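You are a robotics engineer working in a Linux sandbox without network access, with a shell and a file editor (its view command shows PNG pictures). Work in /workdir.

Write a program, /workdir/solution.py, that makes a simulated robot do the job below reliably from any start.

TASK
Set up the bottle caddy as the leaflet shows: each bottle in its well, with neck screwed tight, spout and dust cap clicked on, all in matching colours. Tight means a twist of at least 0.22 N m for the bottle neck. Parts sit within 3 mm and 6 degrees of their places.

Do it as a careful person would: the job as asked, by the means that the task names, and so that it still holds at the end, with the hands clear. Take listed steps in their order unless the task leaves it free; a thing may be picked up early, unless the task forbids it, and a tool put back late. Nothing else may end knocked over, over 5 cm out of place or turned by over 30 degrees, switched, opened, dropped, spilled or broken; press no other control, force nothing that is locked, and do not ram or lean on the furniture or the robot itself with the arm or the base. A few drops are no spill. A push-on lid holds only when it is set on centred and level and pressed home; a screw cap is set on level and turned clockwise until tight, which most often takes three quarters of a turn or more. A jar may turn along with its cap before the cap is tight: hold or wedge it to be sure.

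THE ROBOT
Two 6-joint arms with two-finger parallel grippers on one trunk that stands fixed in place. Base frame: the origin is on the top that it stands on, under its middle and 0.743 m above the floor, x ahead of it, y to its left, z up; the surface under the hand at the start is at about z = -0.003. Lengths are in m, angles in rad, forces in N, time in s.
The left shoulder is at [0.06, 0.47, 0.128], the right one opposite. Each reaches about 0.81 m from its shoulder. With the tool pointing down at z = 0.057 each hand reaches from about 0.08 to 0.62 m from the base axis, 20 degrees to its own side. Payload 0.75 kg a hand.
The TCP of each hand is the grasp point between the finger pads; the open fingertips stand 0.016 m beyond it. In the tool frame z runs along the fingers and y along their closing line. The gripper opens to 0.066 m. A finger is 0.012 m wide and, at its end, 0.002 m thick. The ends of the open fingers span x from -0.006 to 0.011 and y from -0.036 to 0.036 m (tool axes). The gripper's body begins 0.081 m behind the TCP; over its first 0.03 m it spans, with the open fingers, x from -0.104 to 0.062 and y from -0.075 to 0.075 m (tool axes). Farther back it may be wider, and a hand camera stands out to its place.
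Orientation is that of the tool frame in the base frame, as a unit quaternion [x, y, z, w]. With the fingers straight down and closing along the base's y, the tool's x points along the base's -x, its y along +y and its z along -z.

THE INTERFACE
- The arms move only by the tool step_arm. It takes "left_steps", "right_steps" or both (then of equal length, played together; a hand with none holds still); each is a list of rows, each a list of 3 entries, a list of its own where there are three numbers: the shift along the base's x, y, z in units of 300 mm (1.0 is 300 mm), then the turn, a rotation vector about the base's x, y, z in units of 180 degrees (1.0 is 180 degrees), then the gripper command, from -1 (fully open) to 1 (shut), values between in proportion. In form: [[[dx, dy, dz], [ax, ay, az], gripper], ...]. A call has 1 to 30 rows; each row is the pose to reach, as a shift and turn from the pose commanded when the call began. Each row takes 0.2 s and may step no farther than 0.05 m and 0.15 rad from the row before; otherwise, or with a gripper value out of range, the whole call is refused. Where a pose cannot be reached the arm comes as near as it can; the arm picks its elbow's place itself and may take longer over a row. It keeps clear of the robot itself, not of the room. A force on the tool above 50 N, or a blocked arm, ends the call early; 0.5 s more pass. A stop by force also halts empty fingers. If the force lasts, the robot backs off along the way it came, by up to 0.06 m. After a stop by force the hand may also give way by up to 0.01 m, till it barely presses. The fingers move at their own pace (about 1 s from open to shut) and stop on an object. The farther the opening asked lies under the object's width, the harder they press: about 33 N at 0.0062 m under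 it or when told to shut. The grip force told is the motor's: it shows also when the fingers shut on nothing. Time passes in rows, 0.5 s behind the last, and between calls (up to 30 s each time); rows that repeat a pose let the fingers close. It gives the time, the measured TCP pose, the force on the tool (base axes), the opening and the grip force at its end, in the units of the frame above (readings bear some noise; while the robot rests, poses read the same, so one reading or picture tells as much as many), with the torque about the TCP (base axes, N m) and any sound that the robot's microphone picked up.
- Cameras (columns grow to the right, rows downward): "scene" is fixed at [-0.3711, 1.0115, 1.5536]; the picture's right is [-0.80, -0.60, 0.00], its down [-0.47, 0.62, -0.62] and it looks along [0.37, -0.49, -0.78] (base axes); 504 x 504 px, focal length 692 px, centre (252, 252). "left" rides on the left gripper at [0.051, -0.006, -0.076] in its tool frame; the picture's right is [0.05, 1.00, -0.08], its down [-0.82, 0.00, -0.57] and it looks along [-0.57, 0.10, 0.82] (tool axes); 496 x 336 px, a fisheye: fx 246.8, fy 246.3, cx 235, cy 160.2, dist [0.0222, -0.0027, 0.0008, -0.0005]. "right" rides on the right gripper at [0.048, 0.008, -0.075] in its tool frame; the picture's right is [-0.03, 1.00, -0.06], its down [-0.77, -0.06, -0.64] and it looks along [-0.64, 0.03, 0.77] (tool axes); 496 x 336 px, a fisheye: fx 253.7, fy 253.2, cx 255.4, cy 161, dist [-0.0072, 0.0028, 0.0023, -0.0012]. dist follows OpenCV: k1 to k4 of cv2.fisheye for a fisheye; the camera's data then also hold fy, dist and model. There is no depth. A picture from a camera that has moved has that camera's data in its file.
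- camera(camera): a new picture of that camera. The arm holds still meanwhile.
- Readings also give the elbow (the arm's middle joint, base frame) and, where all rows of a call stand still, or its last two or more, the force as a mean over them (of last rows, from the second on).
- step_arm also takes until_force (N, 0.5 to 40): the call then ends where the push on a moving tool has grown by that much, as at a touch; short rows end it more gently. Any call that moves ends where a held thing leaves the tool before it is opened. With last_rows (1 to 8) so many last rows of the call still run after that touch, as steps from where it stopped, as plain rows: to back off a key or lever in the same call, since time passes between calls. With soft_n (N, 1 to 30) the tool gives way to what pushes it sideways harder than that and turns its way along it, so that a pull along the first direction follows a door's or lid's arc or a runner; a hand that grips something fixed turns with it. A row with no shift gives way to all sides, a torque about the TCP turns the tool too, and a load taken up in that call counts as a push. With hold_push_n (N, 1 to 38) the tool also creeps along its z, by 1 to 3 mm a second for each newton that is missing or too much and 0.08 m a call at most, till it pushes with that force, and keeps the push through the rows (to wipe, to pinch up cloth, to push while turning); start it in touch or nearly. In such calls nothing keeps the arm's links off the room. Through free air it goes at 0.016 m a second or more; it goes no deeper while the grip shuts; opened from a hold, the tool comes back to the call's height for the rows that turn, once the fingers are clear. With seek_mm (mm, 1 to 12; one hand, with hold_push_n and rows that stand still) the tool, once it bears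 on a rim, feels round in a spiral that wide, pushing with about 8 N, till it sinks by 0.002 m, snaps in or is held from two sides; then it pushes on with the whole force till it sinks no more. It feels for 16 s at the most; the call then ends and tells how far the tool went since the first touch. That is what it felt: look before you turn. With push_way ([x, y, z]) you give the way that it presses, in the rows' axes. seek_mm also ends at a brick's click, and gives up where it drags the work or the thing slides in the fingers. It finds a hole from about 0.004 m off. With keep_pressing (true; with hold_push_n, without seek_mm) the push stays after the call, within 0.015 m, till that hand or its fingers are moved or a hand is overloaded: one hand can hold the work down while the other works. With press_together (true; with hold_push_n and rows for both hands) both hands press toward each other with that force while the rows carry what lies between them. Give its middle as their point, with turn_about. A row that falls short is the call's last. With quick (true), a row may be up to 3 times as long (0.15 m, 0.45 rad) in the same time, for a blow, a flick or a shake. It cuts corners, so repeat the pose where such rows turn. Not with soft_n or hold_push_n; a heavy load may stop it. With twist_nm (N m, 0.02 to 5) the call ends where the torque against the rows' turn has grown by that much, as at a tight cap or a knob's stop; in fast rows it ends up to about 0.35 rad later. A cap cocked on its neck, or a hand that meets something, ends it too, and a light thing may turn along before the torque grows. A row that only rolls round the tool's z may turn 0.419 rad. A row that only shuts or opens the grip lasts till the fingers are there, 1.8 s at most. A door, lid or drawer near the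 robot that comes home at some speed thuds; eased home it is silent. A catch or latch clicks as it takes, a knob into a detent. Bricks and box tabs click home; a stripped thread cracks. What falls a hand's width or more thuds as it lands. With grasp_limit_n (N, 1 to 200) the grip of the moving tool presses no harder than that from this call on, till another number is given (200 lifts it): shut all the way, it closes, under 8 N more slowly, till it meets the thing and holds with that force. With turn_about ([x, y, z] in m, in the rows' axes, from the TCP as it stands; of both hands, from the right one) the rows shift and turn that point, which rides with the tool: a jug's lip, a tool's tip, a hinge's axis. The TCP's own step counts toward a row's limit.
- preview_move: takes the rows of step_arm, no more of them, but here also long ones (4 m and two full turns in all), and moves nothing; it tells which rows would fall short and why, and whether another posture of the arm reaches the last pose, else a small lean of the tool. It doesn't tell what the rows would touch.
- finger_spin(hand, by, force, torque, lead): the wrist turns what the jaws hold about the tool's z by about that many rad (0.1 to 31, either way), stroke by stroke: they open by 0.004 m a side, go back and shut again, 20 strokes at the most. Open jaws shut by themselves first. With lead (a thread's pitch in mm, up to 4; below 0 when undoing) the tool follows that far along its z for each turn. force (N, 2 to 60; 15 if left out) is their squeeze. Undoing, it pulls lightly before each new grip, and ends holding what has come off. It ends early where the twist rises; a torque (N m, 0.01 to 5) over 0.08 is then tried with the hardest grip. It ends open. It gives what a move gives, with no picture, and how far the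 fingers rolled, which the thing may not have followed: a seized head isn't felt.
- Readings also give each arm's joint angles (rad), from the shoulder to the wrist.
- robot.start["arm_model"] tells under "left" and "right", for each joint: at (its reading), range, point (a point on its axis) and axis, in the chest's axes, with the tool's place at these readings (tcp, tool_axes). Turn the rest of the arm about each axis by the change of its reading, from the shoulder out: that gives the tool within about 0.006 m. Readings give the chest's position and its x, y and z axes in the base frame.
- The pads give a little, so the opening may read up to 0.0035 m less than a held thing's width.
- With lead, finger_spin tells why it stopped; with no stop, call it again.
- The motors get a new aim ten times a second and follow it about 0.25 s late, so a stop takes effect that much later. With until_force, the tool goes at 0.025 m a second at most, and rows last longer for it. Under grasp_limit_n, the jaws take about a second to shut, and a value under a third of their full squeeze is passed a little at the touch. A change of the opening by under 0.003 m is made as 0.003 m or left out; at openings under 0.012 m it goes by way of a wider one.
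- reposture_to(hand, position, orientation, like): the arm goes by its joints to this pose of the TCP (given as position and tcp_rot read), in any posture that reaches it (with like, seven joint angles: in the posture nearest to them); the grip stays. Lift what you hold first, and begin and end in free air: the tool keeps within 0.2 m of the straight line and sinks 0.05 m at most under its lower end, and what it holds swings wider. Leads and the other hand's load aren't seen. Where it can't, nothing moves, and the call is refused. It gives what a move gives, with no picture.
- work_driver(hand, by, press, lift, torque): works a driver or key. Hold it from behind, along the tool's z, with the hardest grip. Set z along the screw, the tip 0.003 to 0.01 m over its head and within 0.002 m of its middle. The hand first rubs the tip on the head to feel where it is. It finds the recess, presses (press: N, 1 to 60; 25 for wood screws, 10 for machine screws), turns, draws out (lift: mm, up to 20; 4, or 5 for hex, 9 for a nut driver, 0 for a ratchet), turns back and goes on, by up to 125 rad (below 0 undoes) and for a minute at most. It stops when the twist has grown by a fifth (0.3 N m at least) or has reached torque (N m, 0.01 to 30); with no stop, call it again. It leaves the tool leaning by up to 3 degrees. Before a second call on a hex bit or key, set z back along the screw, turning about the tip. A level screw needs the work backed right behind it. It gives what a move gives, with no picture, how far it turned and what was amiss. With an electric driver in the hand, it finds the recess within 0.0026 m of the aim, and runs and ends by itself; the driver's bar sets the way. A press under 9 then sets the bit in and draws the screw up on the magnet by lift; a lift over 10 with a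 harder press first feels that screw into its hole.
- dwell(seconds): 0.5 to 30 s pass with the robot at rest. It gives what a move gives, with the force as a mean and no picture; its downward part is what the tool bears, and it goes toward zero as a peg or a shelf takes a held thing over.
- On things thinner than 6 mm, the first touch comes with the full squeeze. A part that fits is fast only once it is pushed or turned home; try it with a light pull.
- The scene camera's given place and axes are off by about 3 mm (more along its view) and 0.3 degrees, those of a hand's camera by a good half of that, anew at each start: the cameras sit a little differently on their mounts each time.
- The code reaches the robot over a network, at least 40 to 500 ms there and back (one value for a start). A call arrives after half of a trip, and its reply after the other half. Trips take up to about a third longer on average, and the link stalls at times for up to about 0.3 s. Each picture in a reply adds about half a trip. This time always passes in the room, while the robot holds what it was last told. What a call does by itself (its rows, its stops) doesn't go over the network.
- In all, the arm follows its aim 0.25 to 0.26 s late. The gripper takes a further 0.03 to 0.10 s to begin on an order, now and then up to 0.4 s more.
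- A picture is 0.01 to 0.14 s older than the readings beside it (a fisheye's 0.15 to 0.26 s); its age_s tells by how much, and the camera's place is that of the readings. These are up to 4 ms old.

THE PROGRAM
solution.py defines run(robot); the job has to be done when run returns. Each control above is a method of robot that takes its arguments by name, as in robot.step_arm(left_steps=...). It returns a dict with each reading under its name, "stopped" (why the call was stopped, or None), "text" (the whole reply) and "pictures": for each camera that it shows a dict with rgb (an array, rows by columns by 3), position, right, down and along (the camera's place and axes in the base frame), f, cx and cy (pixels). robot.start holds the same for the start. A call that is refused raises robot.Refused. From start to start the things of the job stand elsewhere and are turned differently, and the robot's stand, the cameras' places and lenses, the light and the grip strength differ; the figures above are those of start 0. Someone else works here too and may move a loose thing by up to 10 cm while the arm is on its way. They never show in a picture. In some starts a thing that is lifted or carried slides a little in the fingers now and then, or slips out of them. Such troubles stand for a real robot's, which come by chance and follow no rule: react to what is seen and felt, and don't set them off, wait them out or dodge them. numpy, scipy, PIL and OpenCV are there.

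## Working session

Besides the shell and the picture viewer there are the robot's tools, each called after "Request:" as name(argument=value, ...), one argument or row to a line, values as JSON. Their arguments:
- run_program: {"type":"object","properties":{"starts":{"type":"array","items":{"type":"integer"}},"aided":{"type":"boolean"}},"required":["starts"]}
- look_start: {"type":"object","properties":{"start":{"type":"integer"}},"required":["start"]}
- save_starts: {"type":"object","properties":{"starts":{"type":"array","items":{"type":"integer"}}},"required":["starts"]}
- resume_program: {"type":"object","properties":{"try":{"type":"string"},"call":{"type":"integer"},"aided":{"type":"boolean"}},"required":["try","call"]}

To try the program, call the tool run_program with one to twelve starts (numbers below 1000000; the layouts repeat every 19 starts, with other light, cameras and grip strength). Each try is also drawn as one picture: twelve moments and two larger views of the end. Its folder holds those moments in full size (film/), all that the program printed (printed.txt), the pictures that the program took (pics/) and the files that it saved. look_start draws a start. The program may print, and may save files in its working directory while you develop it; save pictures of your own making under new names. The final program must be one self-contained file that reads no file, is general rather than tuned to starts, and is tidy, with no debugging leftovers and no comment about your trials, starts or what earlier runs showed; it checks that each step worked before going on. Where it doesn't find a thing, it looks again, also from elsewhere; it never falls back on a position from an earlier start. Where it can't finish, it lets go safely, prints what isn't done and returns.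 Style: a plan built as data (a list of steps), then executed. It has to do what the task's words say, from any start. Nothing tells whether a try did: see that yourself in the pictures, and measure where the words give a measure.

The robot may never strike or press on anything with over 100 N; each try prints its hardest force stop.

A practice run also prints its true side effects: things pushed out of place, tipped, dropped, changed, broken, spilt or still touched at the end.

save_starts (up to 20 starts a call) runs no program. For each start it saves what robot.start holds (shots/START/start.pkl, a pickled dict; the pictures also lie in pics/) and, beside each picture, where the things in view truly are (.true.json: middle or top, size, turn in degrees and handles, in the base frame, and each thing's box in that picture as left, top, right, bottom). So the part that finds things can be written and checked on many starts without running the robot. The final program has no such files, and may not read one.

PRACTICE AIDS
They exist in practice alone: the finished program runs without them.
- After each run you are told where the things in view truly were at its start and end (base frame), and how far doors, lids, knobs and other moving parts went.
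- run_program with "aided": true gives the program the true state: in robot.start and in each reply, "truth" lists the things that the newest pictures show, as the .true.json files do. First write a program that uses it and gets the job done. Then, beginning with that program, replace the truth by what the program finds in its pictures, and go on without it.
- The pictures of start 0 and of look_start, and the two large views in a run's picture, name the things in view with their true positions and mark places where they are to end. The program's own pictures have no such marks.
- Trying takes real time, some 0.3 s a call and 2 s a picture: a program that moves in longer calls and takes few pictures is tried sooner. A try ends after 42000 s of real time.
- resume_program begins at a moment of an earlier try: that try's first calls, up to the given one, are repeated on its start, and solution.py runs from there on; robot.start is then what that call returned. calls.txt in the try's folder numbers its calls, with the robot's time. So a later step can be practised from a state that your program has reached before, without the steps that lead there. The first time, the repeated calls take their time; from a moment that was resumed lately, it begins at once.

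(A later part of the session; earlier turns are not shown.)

```bash
cd /workdir && cat src/57_room.py src/55_parts.py
```

```text
# ---------------------------------------------------------------- the room

CELL = 3 * MM
GRID = np.dstack(np.meshgrid(np.arange(-0.2, 0.85, CELL), np.arange(-0.75, 0.75, CELL), -5 * MM)).astype(np.float32)


def fixture(kind, pieces, place=np.eye(4), colour="beech"):
    return Thing(kind, colour, place, shape=Shape(pieces, step=15))


POLE = fixture("pole", lathe((-10, 57), (50, 57), (100, 32), (110, 20), (900, 20)))
ARM_BASE = block(160, 110, 0, 6, x=-48) + block(60, 55, 0, 80, x=-110) + lathe((0, 106), (24, 106), (24, 86), (100, 86), (175, 72))
ARM_GUARD = [[section(-10, 78, 26, 19), section(73, 87, 26, 19)]]  # the robot keeps its hands out of this round a base

# Ever wider searches for a part: the score it needs, at how many places, and in how many ways of resting.
Search = namedtuple("Search", "least count rests")
SEARCHES = [Search(SURE, 3, 1), Search(0.45, 14, 1), Search(FOUND / 2, 6, None)]
PLATE = 15 * MM  # about how much higher a part lies on a rack or the caddy


def top_view(views):
    """The table's top, as the median of the pictures at each point of GRID."""
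    points, layers = GRID.reshape(-1, 3), []
    for view in views:
        pixels = view.project(points).astype(np.float32).reshape(GRID.shape[:2] + (2,))
        seen = (cv2.remap(view.clear_mask(), pixels, None, cv2.INTER_NEAREST) > 0) & (length(GRID - view.eye) < 0.6)
        layers.append(np.where(seen[..., None], view.colours(pixels).clip(0, 254), 255).astype(np.uint8))
    layers = np.sort(layers, axis=0)
    middle = np.take_along_axis(layers, (layers < 255).sum(0)[None] // 2, 0)[0]
    return np.where(middle < 255, middle, 0).astype(np.float32)


def find_oblong(picture, allowed, sizes, angles):
    """Pose and half sides of the rectangle whose four sides show best in the allowed part of the top view."""
    smooth = np.log(cv2.GaussianBlur(picture, (0, 0), 0.8) + 20)
    down, across = np.gradient(smooth, axis=(0, 1))
    best = (-1,)
    for angle in angles:
        axes = turn(Z, angle)[:2, :2].T
        contrast = [np.tanh(length(across * way[0] + down * way[1]) / 0.14) * allowed for way in axes]
        for half in sizes:
            score, span = allowed * 1.0, int(length(half) / CELL) + 2
            for k, side in itertools.product((0, 1), (-1, 1)):
                ends = (side * half[k] * axes[k] + np.outer([-0.9, 0.9], half[1 - k] * axes[1 - k])) / CELL + span
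                line = cv2.line(np.zeros((2 * span + 1,) * 2, np.float32), *ends.round().astype(int).tolist(), 1)
                score *= cv2.filter2D(contrast[k].astype(np.float32), -1, line / line.sum()).clip(0.02) ** (k + 1)
            if score.max() > best[0]:
                best = score.max(), shift(GRID.reshape(-1, 3)[score.argmax()]) @ turn(Z, angle), half
    return best[1:]


def paper_edge(place, views, sideways):
    """At which of these places along its foot the upright white sheet ends."""
    spots = carry(place, (np.outer(sideways, Y)[:, None] + np.outer(np.arange(10, 110, 5), Z * MM)).reshape(-1, 3))
    seen = np.array([view.sees(spots) & (length(view.eye - spots) < 0.5) for view in views])
    white = np.array([likeness(view.colours(view.project(spots)), "white") for view in views])
    share = np.divide(*[np.reshape(tally, (len(views), len(sideways), -1)).sum((0, 2)) for tally in (white * seen, seen + 1e-9)])
    return sideways[2 + np.argmax(share[:-4] - np.maximum.accumulate(share[::-1])[::-1][4:])]


def find_leaflet(points, views):
    """The leaflet is the leaning plane that holds most of the points seen."""
    points = points[(points[:, 2] > 0.01) & (length(points - [0.55, 0, 0.12]) < 0.45)]
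    trios = np.random.default_rng(0).choice(points, (300, 3))
    normals = unit(np.cross(trios[:, 1] - trios[:, 0], trios[:, 2] - trios[:, 0]))
    on = (np.abs(normals @ points.T - dot(normals, trios[:, 0])[:, None]) < 2 * MM) & (np.abs(normals[:, :1]) > 0.5)
    points = points[on[on.sum(1).argmax()]]
    normal = np.linalg.eigh(np.cov(points.T))[1][:, 0]
    across = unit(np.cross(Z, normal * np.sign(normal[0])))
    place = frame(np.cross(normal * np.sign(normal[0]), across), across, points.mean(0))
    low, high = np.percentile(carry(inverse(place), points[points[:, 2] > CLUTTER.height]), [0.5, 99.5], axis=0)
    foot = -(place[2, 3] + 5 * MM) / place[2, 2]
    right, left = [paper_edge(place @ shift(Z * foot), views, y + way * np.arange(-5, 45) * MM) for y, way in ((low[1], -1), (high[1], 1))]
    sheet = block(1, (left - right) / 2 / MM + 2, 0, (high[2] - foot) / MM + 18)
    note("leaflet", (low[1] - right) / MM, (left - high[1]) / MM, (left - right) / MM)
    return fixture("leaflet", sheet, place @ shift([MM, (left + right) / 2, foot]), "white")


def balance_white(arm, leaflet, views):
    spots = np.random.default_rng(0).uniform(-0.9, 0.9, (300, 3)) * [0, leaflet.shape.radius, leaflet.height / 2]
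    spots = leaflet.world(spots + Z * leaflet.height / 2)
    paper = np.vstack([v.colours(v.project(spots))[v.sees(spots)] for v in views if v.arm is arm and leaflet.local(v.eye)[0] < -0.1])
    arm.balance = arm.balance / np.median(paper / (paper.mean(1, keepdims=True) + 1e-6), axis=0).astype(np.float32)


class Room:
    """The furniture and the parts, as the pictures show them."""

    def __init__(self, arms, views):
        self.leaflet = find_leaflet(calibrate(arms, views), views)
        for arm in arms:
            balance_white(arm, self.leaflet, views)
        picture = top_view(views)
        self.caddy = self.find_caddy(picture, views, 14)
        self.find_furniture(picture, arms)
        self.parts = {key: Thing(*key, shift(0.3 * X), self.caddy.size) for key in PARTS}
        self.lost, self.fitted = list(self.parts.values()), []  # fitted are the parts on their seats
        self.racks, self.setbacks = [], Counter()
        self.blanks = {key: [] for key in PARTS}  # where each part was looked for in vain
        self.find_lost(views, SEARCHES[:1])
        self.find_level()
        self.racks = [self.find_rack(kind, side, picture, views) for kind, side in (("peg rack", 1), ("socket rack", -1))]
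        self.lost += [part for part in self.loose() if self.over_plate(part.world(coloured_middle(part)))]
        self.find_lost(views, SEARCHES)
        self.wells = self.read_labels(views)
        note(setattr(self, "picture", picture.clip(0, 255).astype("u1")), self.table.axis, self.wells)

    def find_caddy(self, picture, views, askew):
        middle = (np.abs(GRID[..., :2] - [0.29, 0]) < [0.16, 0.34]).all(-1)
        plate = breadth(SHAPES["caddy"].pieces[0, 0], np.array([X, Y]))
        place, half = find_oblong(picture, middle, np.outer(np.arange(0.9, 1.11, 0.025), plate), (np.arange(-askew, askew + 1, 2) - 90) * DEG)
        caddy, score = fit(Thing("caddy", "walnut", place, half[0] / plate[0]), views, [self.leaflet],
                           [9, 9, 6, 0.1, 0.1, 3, 3], (8, 5, 3, 2, 1))
        note("caddy", caddy.pose[:3, 3], gap(caddy.pose, turn(Z, -np.pi / 2))[1] / DEG, caddy.size, score)
        if score < FOUND:
            raise Setback("the caddy is not in the pictures")
        return caddy

    def find_furniture(self, picture, arms):
        yaw = np.arctan2(self.caddy.pose[1, 1], self.caddy.pose[0, 1])
        place = find_oblong(picture, picture.any(2), [np.array([0.4, 0.6])], yaw + np.arange(-4, 4.1, 0.5) * DEG)[0]
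        place[2, 3] = self.caddy.pose[2, 3]
        self.table = fixture("table", block(400, 600, -100, 0), place)
        stand = block(75, self.leaflet.shape.radius / MM, 0, 3, x=75)
        self.fixtures = [self.leaflet, fixture("stand", stand, frame(Z, self.leaflet.pose[:3, 1], self.leaflet.pose[:3, 3])),
                         fixture("wall", block(900, 100, 0, 900, y=-695), place), POLE,
                         fixture("counter", block(900, 100, 0, 225, y=705) + block(200, 100, 0, 380, x=-300, y=790), place),
                         fixture("shelf", block(100, 900, 0, 250, x=530), place)]
        self.fixtures += [fixture("base", ARM_BASE, shift(arm.shoulder * [1, 1, 0])) for arm in arms]
        self.guards = [fixture("guard", ARM_GUARD, shift(arm.shoulder * [1, 1, 0])) for arm in arms]

    def find_part(self, part, views, search):
        """The best match for the part, and its score."""
        found, best, others = None, 0.0, self.others(part)
        for tilt, lift in itertools.product(RESTS[part.kind][:search.rests], (PLATE, 0)):
            base = resting(part, tilt, 0, self.on_table(0.3 * X) + Z * lift)
            lying = 0 < tilt < 180
            yaws = np.arange(0, 360, 45) if lying else np.arange(0, 90, 30 if part.kind == "bottle" else 90)
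            for move in sightings(base, views, others, search.count):
                middle = move + base.world(coloured_middle(part))
                if best > SURE or lift and not self.over_plate(middle):
                    continue
                close, spread = nearest(views, middle, others, 7), [15, 15, 8, 4, 4, 40, 0] if lying else FLAT
                places = shift(self.on_table(middle) + Z * lift) @ turn(Z, yaws * DEG) @ shift(move - middle * [1, 1, 0] - Z * base.bottom)
                rough = [fit(part.at(place @ base.pose), close[:4], others, spread, (3 + part.reach / MM / 6, 5, 3)) for place in places]
                guess, score = best_of(fit(guess, close, others, spread, (5, 4, 3, 1)) for guess in leading(rough, 3))
                score *= colour_share(guess, close, others) * self.credit(guess, others)
                note("      ", part, lift, guess.centre, len(close), score)
                found, best = best_of([(found, best), (guess, score)])
        if found and wrong_way_round(found, nearest(views, found.centre, others, 7), others):
            found = flipped(found)
        return found, best

    def credit(self, part, others):
        """0 where the part cannot be; under 1 where it would stick in things, or where a close look has found nothing before."""
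        on_top = self.table.shape.distance(self.table.local(self.on_table(part.centre))[None])[0] < 0.015
        gaps = clearance(np.vstack([part.centre, part.world(part.shape.points)])[:, None], np.zeros(1), [self.table, *others])
        blanks = sum(length(part.centre - blank) < 0.04 for blank in self.blanks[part.kind, part.colour])
        return on_top * (gaps[0] > 0) * np.clip(1.8 + gaps.min() / (8 * MM), 0, 1) * 0.75 ** blanks

    def find_lost(self, views, searches):
        for search in searches:
            for part in list(self.lost):
                found, score = self.find_part(part, views, search)
                note("found", part, score, found and found.centre, found and found.axis)
                if score > search.least:
                    part.pose = found.pose
                    self.lost.remove(part)

    def confirm(self, guess, views, others):
        """A part as the views show it near this guess, and the score of that."""
        close = nearest(views, guess.centre, hiders(guess, others), 5)
        found, score = fit(guess, close, others, [8, 8, 8, 6, 6, 15, 0], (10, 5, 2, 1))
        return found, score * colour_share(found, close, others)

    def relocate(self, part, views):
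        """Finds the part where it was, on its seat or anywhere on the table, or else counts it as lost."""
        others = self.others(part)
        tries = [self.confirm(guess, views, others) for guess in (part, part.at(self.seat(part)))]
        if best_of(tries)[1] < SURE:
            tries.append(self.find_part(part, views, SEARCHES[-1]._replace(count=3)))
        found, score = best_of(tries)
        note("relocate", part, [round(float(s), 2) for _, s in tries], part.centre, found.centre, found.axis, [snap(found, v, others) for v in views[:3]])
        self.lost = [other for other in self.lost if other is not part]
        if score > FOUND:
            part.pose = found.pose
        else:
            self.lost.append(part)
            self.blanks[part.kind, part.colour].append(part.centre)

    def move_caddy(self, place):
        for thing in [*self.fitted, self.caddy]:
            thing.pose = place @ inverse(self.caddy.pose) @ thing.pose

    def follow_caddy(self, views):
        """Keeps track of the caddy, which creeps as it is worked on and may have been pushed."""
        others, spread = self.others(self.caddy), [4, 4, 0, 0, 0, 2, 0]
        found, score = fit(self.caddy, views, others, spread, (9, 5, 2, 1))
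        if score < 0.45:
            pushes = np.array(list(itertools.product([-0.012, 0, 0.012], [-0.024, -0.012, 0, 0.012, 0.024], [0], [0], [0], [-0.09, 0, 0.09])))
            rough = [fit(self.caddy.at(place), views, others, spread, (9, 5)) for place in nudged(self.caddy.pose, pushes)]
            pushed = best_of(fit(guess, views, others, spread, (5, 3, 2, 1)) for guess in leading(rough, 4))
            note("    pushed?", score, pushed[1])
            found, score = pushed if pushed[1] > max(score + 0.12, PLAIN) else (found, score)
        note("    caddy", round(score, 2), ((found.centre - self.caddy.centre) / MM).round(1), gap(found.pose, turn(Z, -np.pi / 2))[1][2] / DEG)
        if score > FOUND:
            self.move_caddy(found.pose)

    def renew(self, views):
        """Finds the caddy and the loose parts anew."""
        guesses = [self.caddy]
        with suppress(Setback):
            guesses.append(self.caddy.at(self.find_caddy(top_view(views), views, 44).pose))
        self.move_caddy(best_of(fit(guess, views, self.others(self.caddy), FLAT) for guess in guesses)[0].pose)
        self.lost += self.doubtful(views, FOUND)
        self.find_lost(views, SEARCHES)

    def doubtful(self, views, least):
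        return [part for part in self.loose() if self.confirm(part, views, self.others(part))[1] < least]

    def missing(self, view):
        """The loose parts that this view should show plainly, and doesn't."""
        near = [part for part in self.loose() if part is not view.load and length(part.centre - view.eye) < 0.25 + 4 * part.reach]
        return [part for part in near if view.sees(part.spheres()[:, :3], self.others(part)).all()
                and colour_share(part, [view], self.others(part)) < 0.4 and self.confirm(part, [view], self.others(part))[1] < 0.12]

    def find_level(self):
        """The table's top is where the caddy and the standing parts have their feet."""
        feet = np.array([t.pose[:3, 3] for t in [self.caddy, *self.parts.values()] if t.axis[2] > 0.9])
        plane = solve(lambda x: feet[:, :2] @ x[:2, None] + x[2] - feet[:, 2:], Z * feet[0], [0.01] * 3, [9 * MM, 2 * MM], MM)
        middle = self.table.centre[:2]
        self.table.pose = frame(np.append(-plane[:2], 1), self.table.pose[:3, 1], np.append(middle, middle @ plane[:2] + plane[2]))

    def find_rack(self, kind, side, picture, views):
        allowed = clearance(GRID[:, :, None] + Z * 9 * MM, np.zeros(1), self.others()) > 7 * MM
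        allowed &= (GRID[..., 1] * side > 0) & (np.abs(self.table.local(GRID)[..., :2]) < [0.39, 0.59]).all(-1)
        plate = breadth(SHAPES[kind].pieces[0, 0], np.array([X, Y])) * self.caddy.size
        places = [find_oblong(picture, allowed, [plate], angles)[0] for angles in np.arange(0, 180, 3).reshape(6, -1) * DEG]
        for _ in range(4):
            racks = [Thing(kind, "beech", pose(p[:3, :3], self.on_table(p[:3, 3])), self.caddy.size) for p in places]
            rack, score = best_of(fit(rack, nearest(views, rack.centre, [], 7), self.others(), FLAT, (9, 5, 2)) for rack in racks)
            note(kind, score, rack.centre)
            places = nudged(rack.pose, np.vstack([np.zeros(6), np.kron([[1], [-1]], np.diag([0.012, 0.01, 0, 0, 0, 0.1])[[0, 1, 5]])]))
        return rack

    def read_labels(self, views):
        """Where along the caddy each colour's well is, by the labels on their fronts."""
        front = np.array([[x, -34.6, z] for x in np.arange(-24, 25, 3) for z in (21, 25, 29, 33)])
        match = np.zeros((4, 4))
        for view, k in itertools.product(views, range(4)):
            spots = self.caddy.world((front + X * WELLS[k]) * MM)
            seen = view.sees(spots, self.others(self.caddy)) & (unit(spots - view.eye) @ self.caddy.pose[:3, 1] > 0.2)
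            match[k] += [likeness(view.colours(view.project(spots)), colour) @ seen for colour in COLOURS]
        note(match.round())
        return {COLOURS[c]: WELLS[k] for k, c in zip(*linear_sum_assignment(-match))}

    def over_plate(self, point):
        return any(thing.lies_under(point) for thing in [self.caddy, *self.racks])

    def on_table(self, points):
        return self.table.world(self.table.local(points) * [1, 1, 0])

    def seat(self, part):
        """The pose in which the part is to end."""
        place = [self.wells.get(part.colour, RING), BEHIND_LABEL, WELL_FLOOR + SEATS[part.kind].height]
        return self.caddy.pose @ shift(np.multiply(place, MM * self.caddy.size))

    def base(self, part):
        """What the part goes onto, as one thing, and all else that may hide it."""
        if part.kind not in BASES:
            return self.caddy.at(self.caddy.pose), self.others(self.caddy)
        below = [other for other in self.fitted if other.colour == part.colour and other is not part]
        place = self.seat(self.parts["bottle", part.colour])
        return Thing("bottle", part.colour, place, part.size, BASES[part.kind]), self.others(*below)

    def demand(self, part, score):
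        """The score to ask of a part; it sinks with each setback, as some parts show poorly in any picture."""
        return FOUND / 2 + (score - FOUND / 2) / (1 + self.setbacks[part])

    def count_fitted(self, part, on_seat):
        self.fitted = [other for other in self.fitted if other is not part] + [part] * on_seat

    def loose(self):
        return [part for part in self.parts.values() if part not in self.fitted + self.lost]

    def obstacles(self, part):
        return [self.table, *self.guards, *self.others(part)]

    def others(self, *left_out):
        """All that is known to stand on the table or round it, but for these things."""
        return [t for t in [self.caddy, *self.fixtures, *self.racks, *self.parts.values()] if t not in [*left_out, *self.lost]]
# ---------------------------------------------------------------- finding the parts

# How each kind of part can rest on a top: the angle of its axis from the vertical. The first is the usual one.
RESTS = {"bottle": (0, 90, 180), "jigger": (0, 88, 180), "neck": (0, 112, 90, 180), "spout": (90, 107, 71, 0), "cap": (91.5, 0, 180)}
PARTS = [(kind, colour) for kind in RESTS for colour in (["copper"] if kind == "jigger" else COLOURS)]
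FOUND, PLAIN, SURE = 0.3, 0.38, 0.58  # the least scores of a thing that is there, that is in plain view, that is no other thing

# How sure a pose is, as fit takes it: of a thing just sighted, of a known one, and between the pads (in tool axes).
FLAT = [10, 10, 2, 0.5, 0.5, 30, 0]
STANDING, LYING, IN_CADDY = [5, 5, 3, 0.12, 0.12, 6, 0], [6, 6, 3, 2, 2, 15, 0], [4, 4, 2, 0.1, 0.1, 2, 0]
IN_HAND, SLID, SWUNG = [1.5, 0.4, 1.5, 0.6, 4, 0.6, 0], [3, 0.4, 3, 0.6, 2, 0.6, 0], [6, 0.4, 6, 0.6, 12, 0.6, 0]
RELEASED, SET_ON = [2, 9, 2, 4, 2, 2, 0], [4, 4, 5, 2, 2, 3, 0]


def nearest(views, point, others, count):
    """The views that show the point from nearest by."""
    return sorted((v for v in views if v.sees(point[None], others)[0]), key=lambda v: length(v.eye - point))[:count]


def resting(part, tilt, yaw, spot):
    """The part as it rests on a top, with its middle above the spot."""
    part = part.at(turn(Z, yaw) @ turn(Y, tilt * DEG))
    low = np.append(part.centre[:2], part.bottom)
    return part.at(shift(spot - low) @ part.pose)


def coloured_middle(part):
    heights = part.shape.pieces[part.shape.coloured][..., 2]
    return Z * (heights.min() + heights.max()) / 2


def flipped(part):
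    """The part end for end, with its coloured pieces where they were."""
    return part.at(part.pose @ shift(2 * coloured_middle(part) * part.size) @ turn(Y, np.pi))


def patches(view, colour):
    """The ray to the middle and the solid angle of each patch of a colour in the picture."""
    if colour not in view.patches:
        rgb = cv2.GaussianBlur(view.rgb, (0, 0), 0.8) * view.arm.balance
        like, found = (likeness(rgb, colour) + rgb.max(2) / 450) * view.clear_mask(), []  # bright colours come out paler
        for level in (0.75, 0.9, 1.1):
            mask = cv2.morphologyEx((like > level).astype(np.uint8), cv2.MORPH_OPEN, np.ones((3, 3)))
            _, _, stats, middles = cv2.connectedComponentsWithStats(cv2.morphologyEx(mask, cv2.MORPH_CLOSE, np.ones((7, 7))))
            found.append(np.column_stack([middles, stats[:, 4] / view.focal.prod()])[1:])
        view.patches[colour] = np.vstack(found)
    return view.rays(view.patches[colour][:, :2]), view.patches[colour][:, 2]


def sightings(part, views, others, count):
    """Level shifts that take the resting part to where the pictures most often show a patch of its colour and size."""
    sections = part.shape.pieces[part.shape.coloured].reshape(-1, 6)
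    radii, heights = breadth(sections, COMPASS[::6]).max(1) * part.size, sections[:, 2]
    middle, area = part.world(Z * np.average(heights, weights=radii)), 2 * radii.mean() * np.ptp(heights) * part.size
    spots, sources = [], []
    for k, view in enumerate(views):
        rays, angles = patches(view, part.colour)
        distance = (middle[2] - view.eye[2]) / rays[:, 2].clip(None, -0.01)
        points, share = view.eye + rays * distance[:, None], angles * distance ** 2 / area
        good = (distance < 0.6) & (share > 0.15) & (share < 2.6) & view.sees(points, others, 0)
        spots += list((points + unit(rays * [1, 1, 0]) * 0.02 * (part.kind == "bottle") * abs(part.axis[2]))[good])
        sources += [k] * good.sum()
    spots, sources, found = np.reshape(spots, (-1, 3)), np.array(sources), []
    chances = 2 + sum(view.sees(spots) & (length(spots - view.eye) < 0.6) for view in views)
    while len(spots) and len(found) < count:
        near = np.exp(-(length(spots[:, None] - spots) / (0.4 * part.reach + 3 * MM)) ** 2)
        near = near[(sum(near[sources == k].max(0) for k in set(sources)) / chances).argmax()]
        found.append(np.average(spots, 0, near) - middle)
        spots, sources, chances = spots[near < 0.05], sources[near < 0.05], chances[near < 0.05]
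    return found


def colour_share(part, views, others):
    """How much of the part's coloured surface shows its colour."""
    shares = [0.0]
    for edges in (outline(part, view, others) for view in views):
        inside = (edges.pixels - 3 * edges.normals)[edges.coloured]
        shares += list(likeness(edges.view.colours(inside), part.colour) > 0.25) if len(inside) else []
    return np.mean(shares)


def open_end(cap, views, others):
    """Above 0 where the cap's foot is its open end: that end is the wider one, and it is not evenly shaded."""
    scores = [fit(guess, views, others, LYING, (3, 2, 1))[1] for guess in (cap, flipped(cap))]
    disc, vote = np.kron([[1.5], [3.1], [4.6]], COMPASS[::2]) * MM, 2 * (scores[0] - scores[1])
    for view, (height, sign) in itertools.product(views, [(0, 1), (cap.shape.height, -1)]):
        end = cap.world(Z * height)
        if sign * unit(end - view.eye) @ cap.axis > 0.4 and length(end - view.eye) < 0.17 and view.sees(end[None], others)[0]:
            dark, light = np.percentile(view.colours(view.project(cap.world(Z * height + disc))).max(1), [12, 88])
            vote += sign * (0.72 - dark / (light + 1e-6)) / len(views)
    note("    open end", cap, round(vote, 2))
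    return vote


def lettered_end(bottle, views, others):
    """Above 0 where the lettering of the labels is on the half toward the bottle's mouth, as it should be."""
    lines = [[23.9, y, z] for z in (43, 50, 57, 65, 72) for y in range(-12, 13, 3)]
    vote = 0.15  # in doubt the bottle is as it was taken to be
    for view, face in itertools.product(views, carry(turn(Z, np.arange(4) * np.pi / 2), np.multiply(lines, MM))):
        halves = np.array([bottle.world(face), bottle.world(face * [1, 1, -1] + 2 * coloured_middle(bottle))])
        pixels = view.project(halves).reshape(2, 5, -1, 2)
        faces_eye = unit(bottle.local(view.eye) - face.mean(0)) @ unit(face.mean(0) * [1, 1, 0]) > 0.15
        if faces_eye and length(np.diff(pixels, axis=1)).min() > 1.5 and view.sees(halves.reshape(-1, 3), others).all():
            vote += length([-0.5, 1, -1, 1, -0.5] @ np.log(view.colours(pixels).mean(2) + 10)) @ [1, -1]
    note("    lettered end", bottle, round(vote, 2))
    return vote


def wrong_way_round(part, views, others, margin=0.0):
    """Whether a part that looks much alike end for end is taken for its reverse."""
    test = {"bottle": lettered_end, "cap": open_end}.get(part.kind)
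    return test is not None and test(part, views, others) < -margin


def find_held(part, view, others, match):
    """The part between the pads, and its score. If that falls short of the last match, it may have slid down or even swung."""
    held, axes, pivot = part.at(part.pose), view.tool[:3, :3], view.tool @ shift(np.array([3, 0, 10]) * MM)
    if part.kind == "cap":
        held.shape = squashed(part.shape, np.clip(1 - view.width / (CARRYING["cap"].width * MM * part.size), 0, 0.4))

    def search(guesses, spread):
        rough = [fit(held.at(guess), [view], others, spread, (6, 3, 1), axes) for guess in guesses]
        fine = [fit(guess, [view], others, spread, (3, 2, 1, 0.6), axes) for guess in leading(rough, 4)]
        return best_of((thing, share * (thing.shape.distance(thing.local(pivot[None, :3, 3]))[0] < 4 * MM)) for thing, share in fine)

    found, score = fit(held, [view], others, IN_HAND, (4, 2, 1, 0.6), axes)
    if score < max(0.85 * match, SURE):
        slid = search(shift(np.outer([0.08, 0.16, 0.24, 0.32, 0.4], -Z * part.reach)) @ part.pose, SLID)
        note("    slid?", score, slid[1], match)
        found, score = slid if slid[1] > max(score + 0.15, 0.8 * match) else (found, score)
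    if score < 0.55 * match:
        swings = pivot @ turn(Y, np.arange(-4, 5) * 6 * MM / part.reach) @ inverse(pivot)
        slides = shift(np.mgrid[-2:3, :1, -1:4].reshape(3, -1).T @ axes.T * (2 * MM + 0.1 * part.reach))
        swung = search(np.concatenate([slides, *shift(np.outer([-0.2, 0, 0.2], Z * part.reach))[:, None] @ swings]) @ part.pose, SWUNG)
        note("    swung?", score, swung[1], match)
        found, score = swung if swung[1] > max(score + 0.2, 0.7 * match) else (found, score)
    return found, score
```

```bash
cd /workdir && cat src/60_hands.py src/70_handling.py
```

```text
# ---------------------------------------------------------------- moving and looking

# Hand poses for the left arm, mirrored for the right one: x, y, z, yaw and pitch in degrees.
HOME = (0.36, 0.40, 0.28, 0, 0)
SURVEY = [(0.43, 0.27, 0.31, 70, 40), (0.38, 0.26, 0.31, 85, 20), (0.33, 0.38, 0.28, 110, -20), (0.12, 0.07, 0.29, 0, 10),
          (0.15, 0.11, 0.30, 0, -20), (0.18, 0.08, 0.24, 10, -20), (0.48, 0.15, 0.25, 0, -20), (0.14, 0.19, 0.28, -150, 40),
          (0.23, 0.15, 0.32, -150, 40), (0.48, 0.08, 0.28, -170, 40), (0.48, 0.18, 0.27, -140, 40),
          (0.48, 0.32, 0.29, -180, 40), (0.45, 0.46, 0.31, -90, 30), (0.43, 0.10, 0.24, -70, -30), (0.39, 0.36, 0.26, -40, -10)]

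# The space in which a loose part may stand, and what the arms keep out of till they have seen the room.
CLUTTER = fixture("clutter", block(900, 900, -100, 120))
UNSEEN = [CLUTTER, fixture("wall", block(900, 100, 0, 900, y=-650)), fixture("counter", block(900, 200, 0, 225, y=760)),
          fixture("leaflet", block(10, 330, 0, 340), shift([0.43, 0.03, 0]) @ turn(Y, 30 * DEG)), POLE]


def stance(arm, x, y, z, yaw, pitch):
    return shift([x, y * arm.sign, z]) @ turn(Z, yaw * arm.sign * DEG) @ turn(Y, np.pi + pitch * DEG)


class Hands:
    """Both arms, and the model of the room that they move in. One arm works while the other waits at HOME."""

    def __init__(self, robot):
        self.link = Link(robot)
        self.arms = [Arm(self.link, "left"), Arm(self.link, "right")]
        self.room, self.busy = None, self.arms[1]
        for arm in self.arms:
            arm.start_anew()

    @property
    def carrier(self):
        """The arm that holds a part, if any."""
        return next((arm for arm in self.arms if arm.load), None)

    def space(self, arm, *more):
        """A function that tells how much room the arm and its load have at any joint angles."""
        things = [*self.room.obstacles(arm.load), *more] if self.room else UNSEEN
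        loads = [arm.load.at(arm.hold).spheres() + [0, 0, 0, 0.03 * arm.has_slipped]] if arm.load else []
        return lambda q: clearance(*arm.bulk(q, max(arm.width, arm.opening), *loads), things)

    def aloft(self, arm, q):
        """Joint angles near these at which the arm is above all loose parts."""
        lifts, swings = np.meshgrid(np.arange(0, 0.26, 0.02), np.arange(0, 0.8, 0.05))
        tries = arm.joints_for(arm.within_reach(shift(lifts[..., None] * Z) @ arm.tool(q))) - swings[..., None] * np.eye(6)[1]
        cost = lifts + 0.6 * swings + 9 * (0.02 - self.space(arm, CLUTTER)(tries)).clip(0) + 9 * (arm.leeway(tries) < 0)
        return tries.reshape(-1, 6)[cost.argmin()]

    def travel(self, arm, tool):
        """Takes the arm up, and over the loose parts to above a pose."""
        goal = arm.joints_for(arm.within_reach(tool))
        if self.busy is not arm:
            self.travel(self.busy, stance(self.busy, *HOME))
            self.busy = arm
        start = self.aloft(arm, arm.meant)
        arm.glide([*arm.route(arm.meant, start, self.space(arm)),
                   *arm.route(start, self.aloft(arm, goal), self.space(arm, CLUTTER))])

    def reach(self, arm, tool):
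        arm.glide(arm.route(arm.meant, arm.joints_for(arm.within_reach(tool)), self.space(arm)))

    def look(self, arm):
        view = View(arm, self.link("camera", camera=arm.side)["pictures"][arm.side])
        if arm.load:
            arm.load.pose = view.tool @ arm.hold
        return view

    def survey(self):
        """Looks over the whole table, and makes or renews the model of it. What stays in doubt is looked at from close by."""
        views = []
        for arm, place in itertools.product(self.arms, SURVEY + [HOME]):
            arm.opening = arm.opening if arm.load else FULL_OPENING
            self.travel(arm, stance(arm, *place))
            views.append(self.look(arm))
        note(setattr(self, "overview", views))
        if self.room:
            self.room.renew(views)
        else:
            self.room = Room(self.arms, views)
        for part in self.room.doubtful(views, 0.45):
            with suppress(Setback):
                self.locate(part)

    def look_round(self, point, others):
        """Views of a point from up to three sides."""
        sides = turn(Z, np.arange(0, 360, 20) * DEG)[:, None] @ turn(Y, np.array([160, 180, 200, 225]) * DEG)
        tools, options, views = shift(point) @ sides.reshape(-1, 4, 4) @ shift([0.035, 0, -0.18]), [], []
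        for arm in (arm for arm in self.arms if not arm.load):
            arm.opening, q = FULL_OPENING, arm.joints_for(tools)
            for tool in tools[(arm.leeway(q) > 0.03) & (self.space(arm, CLUTTER)(q) > 0.02)]:
                eye = carry(tool, arm.mount[:3, 3])
                hidden = any(thing.entry(eye, unit(point - eye)[None]).min() < length(point - eye) - 0.02 for thing in others)
                options.append((arm, tool, eye, hidden))

        def worth(arm, _, eye, hidden):
            return min([0.14] + [length(eye - view.eye) for view in views]) - 0.03 * (arm is not self.busy) - hidden

        for _ in range(min(3, len(options))):
            arm, tool, *_ = max(options, key=lambda option: worth(*option))
            self.travel(arm, tool)
            views.append(self.look(arm))
        return views

    def locate(self, part):
        """Looks for the part round where it was last known to be. Returns the views."""
        over_caddy = self.room.caddy.lies_under(part.centre)
        point = np.append(part.centre[:2], min(part.centre[2], self.room.seat(part)[2, 3] if over_caddy else 0.03))
        views = self.look_round(point, self.room.others(part))
        self.room.relocate(part, views)
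        return views

    def come_over(self, arm, tool):
        """Takes the arm to above a pose, and makes sure from there that nothing has been moved."""
        self.travel(arm, tool)
        view = self.look(arm)
        if clearance(self.room.on_table(tool[None, :3, 3]), np.zeros(1), [self.room.caddy]) < 0.02:
            self.room.follow_caddy([view])
        for part in self.room.missing(view):
            before = part.centre
            self.locate(part)
            if part in self.room.lost or length(part.centre - before) > 8 * MM:
                raise (Setback if part in self.room.lost else Surprise)(f"the {part} has been moved")
            self.travel(arm, tool)
# ---------------------------------------------------------------- taking and leaving parts

def same_turn(thing, found):
    """The pose found, but a round thing keeps its turn about its axis."""
    return frame(found.axis, thing.pose[:3, 1], found.pose[:3, 3]) if thing.is_round else found.pose


def check_lean(choice):
    """Makes sure that the part has not swung in the fingers since the choice was made."""
    if choice.arm.hold[:3, 2] @ choice.tool[2, :3] < np.cos(15 * DEG):
        raise Setback(f"the {choice.arm.load} has swung in the fingers")


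class Handling(Hands):
    """Takes, carries and sets down parts."""

    def refit(self, thing, views, others, spread, reaches=(4, 2, 1), least=FOUND / 2):
        """The thing's pose as these views show it."""
        found, score = fit(thing, views, others, spread, reaches)
        note("    refit", thing, len(views), round(score, 2), ((found.centre - thing.centre) / MM).round(1), (gap(found.pose, thing.pose)[1] / DEG).round(1), snap(found, views[-1], others))
        if score < least:
            raise Setback(f"the {thing} is not where it should be")
        return same_turn(thing, found)

    def close_in(self, part, choice):
        """Brings the open fingers round the part, correcting the way by pictures."""
        if self.carrier:
            raise Setback(f"a hand still holds the {self.carrier.load}")
        arm, views = choice.arm, []
        arm.opening = FULL_OPENING
        self.come_over(arm, part.pose @ choice.tool @ shift(-Z * 0.06))
        arm.opening = choice.opening
        self.reach(arm, part.pose @ choice.tool @ shift(-Z * 0.06))
        others, spread = self.room.others(part), STANDING if abs(part.axis[2]) > 0.998 else LYING
        loose = part not in self.room.fitted
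        least = self.room.demand(part, PLAIN if loose else FOUND / 2)
        for back, reaches in ((0.022, (9, 5, 2, 1)), (0.0, (4, 2, 1))):
            views.append(self.look(arm))
            part.pose = self.refit(part, views, others, spread, reaches, FOUND / 2 if back else least)
            if loose and not back and wrong_way_round(part, views, others, 0.05):
                part.pose = flipped(part).pose
                raise Surprise(f"the {part} lies the other way round")
            arm.settle(shift(Z * 4 * MM) @ part.pose @ choice.tool @ shift(-Z * back))
        part.pose = self.refit(part, [views[-1], self.look(arm)], others, spread)
        if length(gap(part.pose @ choice.tool, arm.pose)[0][:2]) > 2 * MM:
            arm.settle(shift(Z * 4 * MM) @ part.pose @ choice.tool)
        arm.lower(part.pose @ choice.tool)
        if length(gap(part.pose @ choice.tool, arm.pose)[0] * [1, 1, 0.9]) > 6 * MM:
            raise Setback(f"the fingers did not get round the {part}")

    def take(self, part, choice):
        arm, part.pose = choice.arm, choice.place
        tips = carry(part.pose @ choice.tool, hand_bulk(choice.opening)[:, :3])
        lift = max(0, 3.8 * MM - tips[:, 2].min() + part.bottom)
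        choice = choice._replace(tool=shift(lift * part.pose[2, :3]) @ choice.tool)
        self.close_in(part, choice)
        grip, hold = CARRYING[part.kind], inverse(choice.tool)
        widest = (part.height if endwise(hold) else grip.width * MM * part.size) + 3.5 * MM
        arm.grip(0.0, grasp_limit_n=grip.squeeze)
        if arm.width > widest:  # the fingertips may drag on the table
            arm.line(shift(Z * 1.5 * MM) @ arm.tool(arm.meant), 0.15, free=False)
            arm.grip(0.0, grasp_limit_n=grip.squeeze)
        note("    took", part, arm.width / MM, widest / MM - 3.5, arm.read("grasp_force"), lift / MM, arm.read("force"))
        if not 0.45 * grip.width * MM < arm.width < widest:
            self.let_go(arm, choice.opening, part)
            raise Setback(f"the fingers did not close rightly on the {part}")
        move, spin = gap(inverse(arm.pose) @ part.pose @ choice.tool, np.eye(4))
        arm.hold = shift(move * [1, 0, 1]) @ turn(Y, spin[1]) @ hold  # the pads centre the part and turn it their way
        arm.load, arm.match, arm.span = part, SURE, arm.width
        arm.line(shift(Z * 0.05) @ arm.tool(arm.meant))
        self.check_hold(arm)

    def check_hold(self, arm, *others, least=0.0):
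        """Measures how the part sits in the hand. Returns the view."""
        part, view = arm.load, self.look(arm)
        if not arm.holds_on:
            raise Setback(f"the {part} is not in the hand")
        if part.kind == "bottle":  # its sides lie flat on the pads
            part.pose = view.tool @ turn(np.cross(arm.hold[:3, :3] @ arm.hold[1, :3].round(), Y)) @ arm.hold
        found, score = find_held(part, view, others, arm.match)
        note("    hold", part, round(score, 2), ((found.centre - part.centre) @ view.tool[:3, :3] / MM).round(1), (gap(found.pose, part.pose)[1] @ view.tool[:3, :3] / DEG).round(1), snap(found, view, others))
        if score < least:
            raise Setback(f"the {part} cannot be made out in the hand")
        if score > FOUND / 2:
            part.pose, arm.match = same_turn(part, found), max(score, 0.9 * arm.match)
        view.hold = arm.hold = inverse(view.tool) @ part.pose
        return view

    def let_go(self, arm, opening, part=None):
        """Opens the fingers and draws them back; first sideways, off the part, as long as that goes along with one of them."""
        if arm.load:
            arm.load.pose, arm.load = arm.pose @ arm.hold, None
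        drags = shift(np.outer([0, -0.5, 0.5], arm.pose[:3, 1] * (opening - arm.width)))
        arm.grip(opening)
        tool, others = arm.tool(arm.meant), self.room.others(part)
        for _ in range(4 if part else 0):
            view = self.look(arm)
            part, score = best_of(fit(part.at(guess), [view], others, RELEASED, (7, 4, 2, 1), tool[:3, :3]) for guess in drags @ part.pose)
            aside = carry(inverse(arm.pose), part.centre)[1]
            note("    released", score, aside / MM, arm.read("force"))
            if score < FOUND or abs(aside) < 4.2 * MM or arm.support > BRUSH:
                break
            tool = shift(Z * MM) @ tool @ shift(Y * np.clip(0.75 * aside, -5 * MM, 5 * MM))
            arm.line(tool, 0.2, free=False)
        arm.line(tool @ shift(-Z * 0.04))

    def put_down(self, choice):
        arm, part = choice.arm, choice.arm.load
        place = choice.place @ choice.tool @ arm.hold
        self.come_over(arm, shift(Z * 0.03) @ place @ inverse(arm.hold))
        self.reach(arm, shift(Z * 0.03) @ place @ inverse(arm.hold))
        self.check_hold(arm)
        check_lean(choice)
        arm.line(shift(Z * 0.014) @ place @ inverse(arm.hold))
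        arm.lower(shift(-Z * 0.003) @ place @ inverse(arm.hold))
        self.let_go(arm, choice.opening, part)
        part.pose = self.refit(part, [self.look(arm)], self.room.others(part), LYING, (6, 3, 1))

    def fetch(self, part):
        """Gets the part into a hand that can take it to its seat. Returns how."""
        for _ in range(4):
            transfer = Transfer(self.room, self.arms, part)
            if all(arm.load is not part for arm in self.arms):
                self.take(part, transfer.taking())
            choice = (transfer.setting_down if self.carrier.has_slipped else transfer.leaving)(self.carrier)
            if np.allclose(choice.place, self.room.seat(part)):
                return choice
            self.put_down(choice)
        raise Setback(f"no hand got the {part} in a fitting grip")

    def has_caught(self, arm, base, others):
        """Lifts a neck a little. If the bottle comes along, the thread has caught, and both are lowered again."""
        tool = arm.pose
        arm.line(shift(Z * 0.009) @ tool, 0.2, free=False)
        view = self.look(arm)
        guesses = [base, base.at(view.tool @ inverse(tool) @ base.pose)]
        found, _ = best_of(fit(guess, [view], others, IN_CADDY, (6, 3, 1)) for guess in guesses)
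        note("    caught?", _, ((found.centre - base.centre) / MM).round(1), ((view.tool - tool)[:3, 3] / MM).round(1), snap(found, view, others), truly(self, arm.load))
        caught = (found.centre - base.centre)[2] > (view.tool - tool)[2, 3] / 2
        if caught:
            arm.lower(tool)
        return caught

    def enter(self, choice, place, aside):
        """Lines the held part up over what takes it, and lowers it. Returns whether it is seen to go in."""
        arm, part = choice.arm, choice.arm.load
        base, others = self.room.base(part)
        offset, depth, loose = inverse(base.pose) @ place, SEATS[part.kind].depth * MM * part.size, SEATS[part.kind].loose * MM
        for height, reaches in ((0.016, (9, 5, 2, 1)), (0.008, (4, 2, 1)), (0.004, (3, 1.5, 1))):
            view = self.check_hold(arm, base, least=(height < 0.005) * self.room.demand(part, 0.25))
            base.pose = self.refit(base, [view], others, IN_CADDY, reaches)
            check_lean(choice)
            seat = shift(aside) @ base.pose @ offset
            arm.settle(shift(Z * (depth + height)) @ seat @ inverse(arm.hold), arm.hold[:3, 3])
        hold = arm.hold
        self.link.clicked.discard(part)
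        for height in np.linspace(depth, loose - 3 * MM, 2 + int(depth / 0.014))[1:]:
            arm.lower(shift(Z * height) @ seat @ inverse(hold), depth - height - 1.5 * MM)
            if self.link.snapped:
                break
            self.check_hold(arm, base)
            miss, rest = gap(part.pose, seat)[0], max(height, loose)
            note("    in", height / MM, (miss / MM).round(1), np.arccos(part.axis[2].clip(-1, 1)) / DEG, truly(self, part))
            sunk = height - 5 * MM < miss[2] < rest + min(0.62 * (depth - rest), 9 * MM)
            if not sunk or length(miss[:2]) > SEATS[part.kind].play * MM:
                if part.kind == "neck" and self.has_caught(arm, base, others):
                    break
                arm.line(shift(Z * (depth + 0.025)) @ seat @ inverse(hold))
                return False
        return True
```

```bash
cd /workdir && cat nt.sh pre.sh; grep -n "SETBACK\|STEP" runs/038_start119/notes.txt | cut -c1-130 | head -50
```

```text
# nt.sh RUN from to [exclude]
awk -v a=$2 -v b=$3 '{n=substr($1,2)+0} n>=a && n<=b' runs/$1/notes.txt | grep -v "${4:-glide}" | grep -v "^\[[0-9]*\]  *[a-z]* [a-z]* 0\(.015\)\? \[" | sed 's/  */ /g; s/\[ /[/g; s/ \]/]/g' | cut -c1-260
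# pre.sh RUN N regex : the N informative lines before each matching setback, and the relocation after it
grep -v "glide\|settle\|slid?\|^\[[0-9]*\]  *[a-z]* [a-z]* 0\(.015\)\? \[" runs/$1/notes.txt | grep -B$2 "SETBACK.*$3" | sed 's/  */ /g; s/\[ /[/g; s/ \]/]/g' | cut -c1-170
108:[70] STEP clear copper jigger 
109:[70] STEP clear green neck 
111:[70] STEP clear orange neck 
112:[70] STEP clear red neck 
113:[70] STEP clear yellow neck 
114:[70] STEP clear green spout 
115:[70] STEP clear orange spout 
116:[70] STEP clear red spout 
117:[70] STEP clear yellow spout 
118:[70] STEP clear green cap 
120:[70] STEP clear orange cap 
121:[70] STEP clear red cap 
123:[70] STEP clear yellow cap 
129:[75] SETBACK clear yellow cap the yellow cap is not where it should be 
136:[82] STEP clear yellow cap 
179:[118] STEP insert green bottle checkpoint 118
289:[206] STEP insert orange bottle checkpoint 206
352:[248] STEP insert red bottle checkpoint 248
414:[288] STEP insert yellow bottle checkpoint 288
481:[336] STEP insert green neck checkpoint 336
499:[354] SETBACK insert green neck the right arm did not get there: stopped in row 6 (right hand): the held thing left the tool; 
506:[363] STEP insert orange neck checkpoint 363
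594:[434] SETBACK insert orange neck the orange neck is not seen on its seat 
612:[441] STEP insert red neck checkpoint 441
671:[490] SETBACK insert red neck the red neck is not seen on its seat 
684:[496] STEP insert yellow neck checkpoint 496
705:[518] SETBACK insert yellow neck the yellow bottle is not where it should be 
734:[543] STEP insert green neck checkpoint 543
790:[591] SETBACK insert green neck the green neck is not seen on its seat 
945:[675] STEP insert orange neck checkpoint 675
1117:[748] SETBACK insert orange neck the orange neck is nowhere to be seen 
1292:[829] STEP insert red neck checkpoint 829
1466:[904] SETBACK insert red neck the red neck is nowhere to be seen 
1656:[984] STEP insert yellow neck checkpoint 984
1742:[1041] SETBACK insert yellow neck the yellow neck has swung in the fingers 
1938:[1136] STEP insert green neck checkpoint 1136
2093:[1204] SETBACK insert green neck the green neck is nowhere to be seen 
2115:[1214] STEP insert orange neck checkpoint 1214
2267:[1281] SETBACK insert orange neck the orange neck is nowhere to be seen 
2284:[1287] STEP insert red neck checkpoint 1287
2434:[1355] SETBACK insert red neck the red neck is nowhere to be seen 
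2448:[1361] STEP insert yellow neck checkpoint 1361
2493:[1405] SETBACK insert yellow neck the right hand has met something 
2518:[1426] STEP insert green neck checkpoint 1426
2671:[1494] SETBACK insert green neck the green neck is nowhere to be seen 
2685:[1504] STEP insert orange neck checkpoint 1504
2844:[1571] SETBACK insert orange neck the orange neck is nowhere to be seen 
2861:[1577] STEP insert red neck checkpoint 1577
3030:[1652] SETBACK insert red neck the red neck is nowhere to be seen 
3043:[1659] STEP insert yellow neck checkpoint 1659
```

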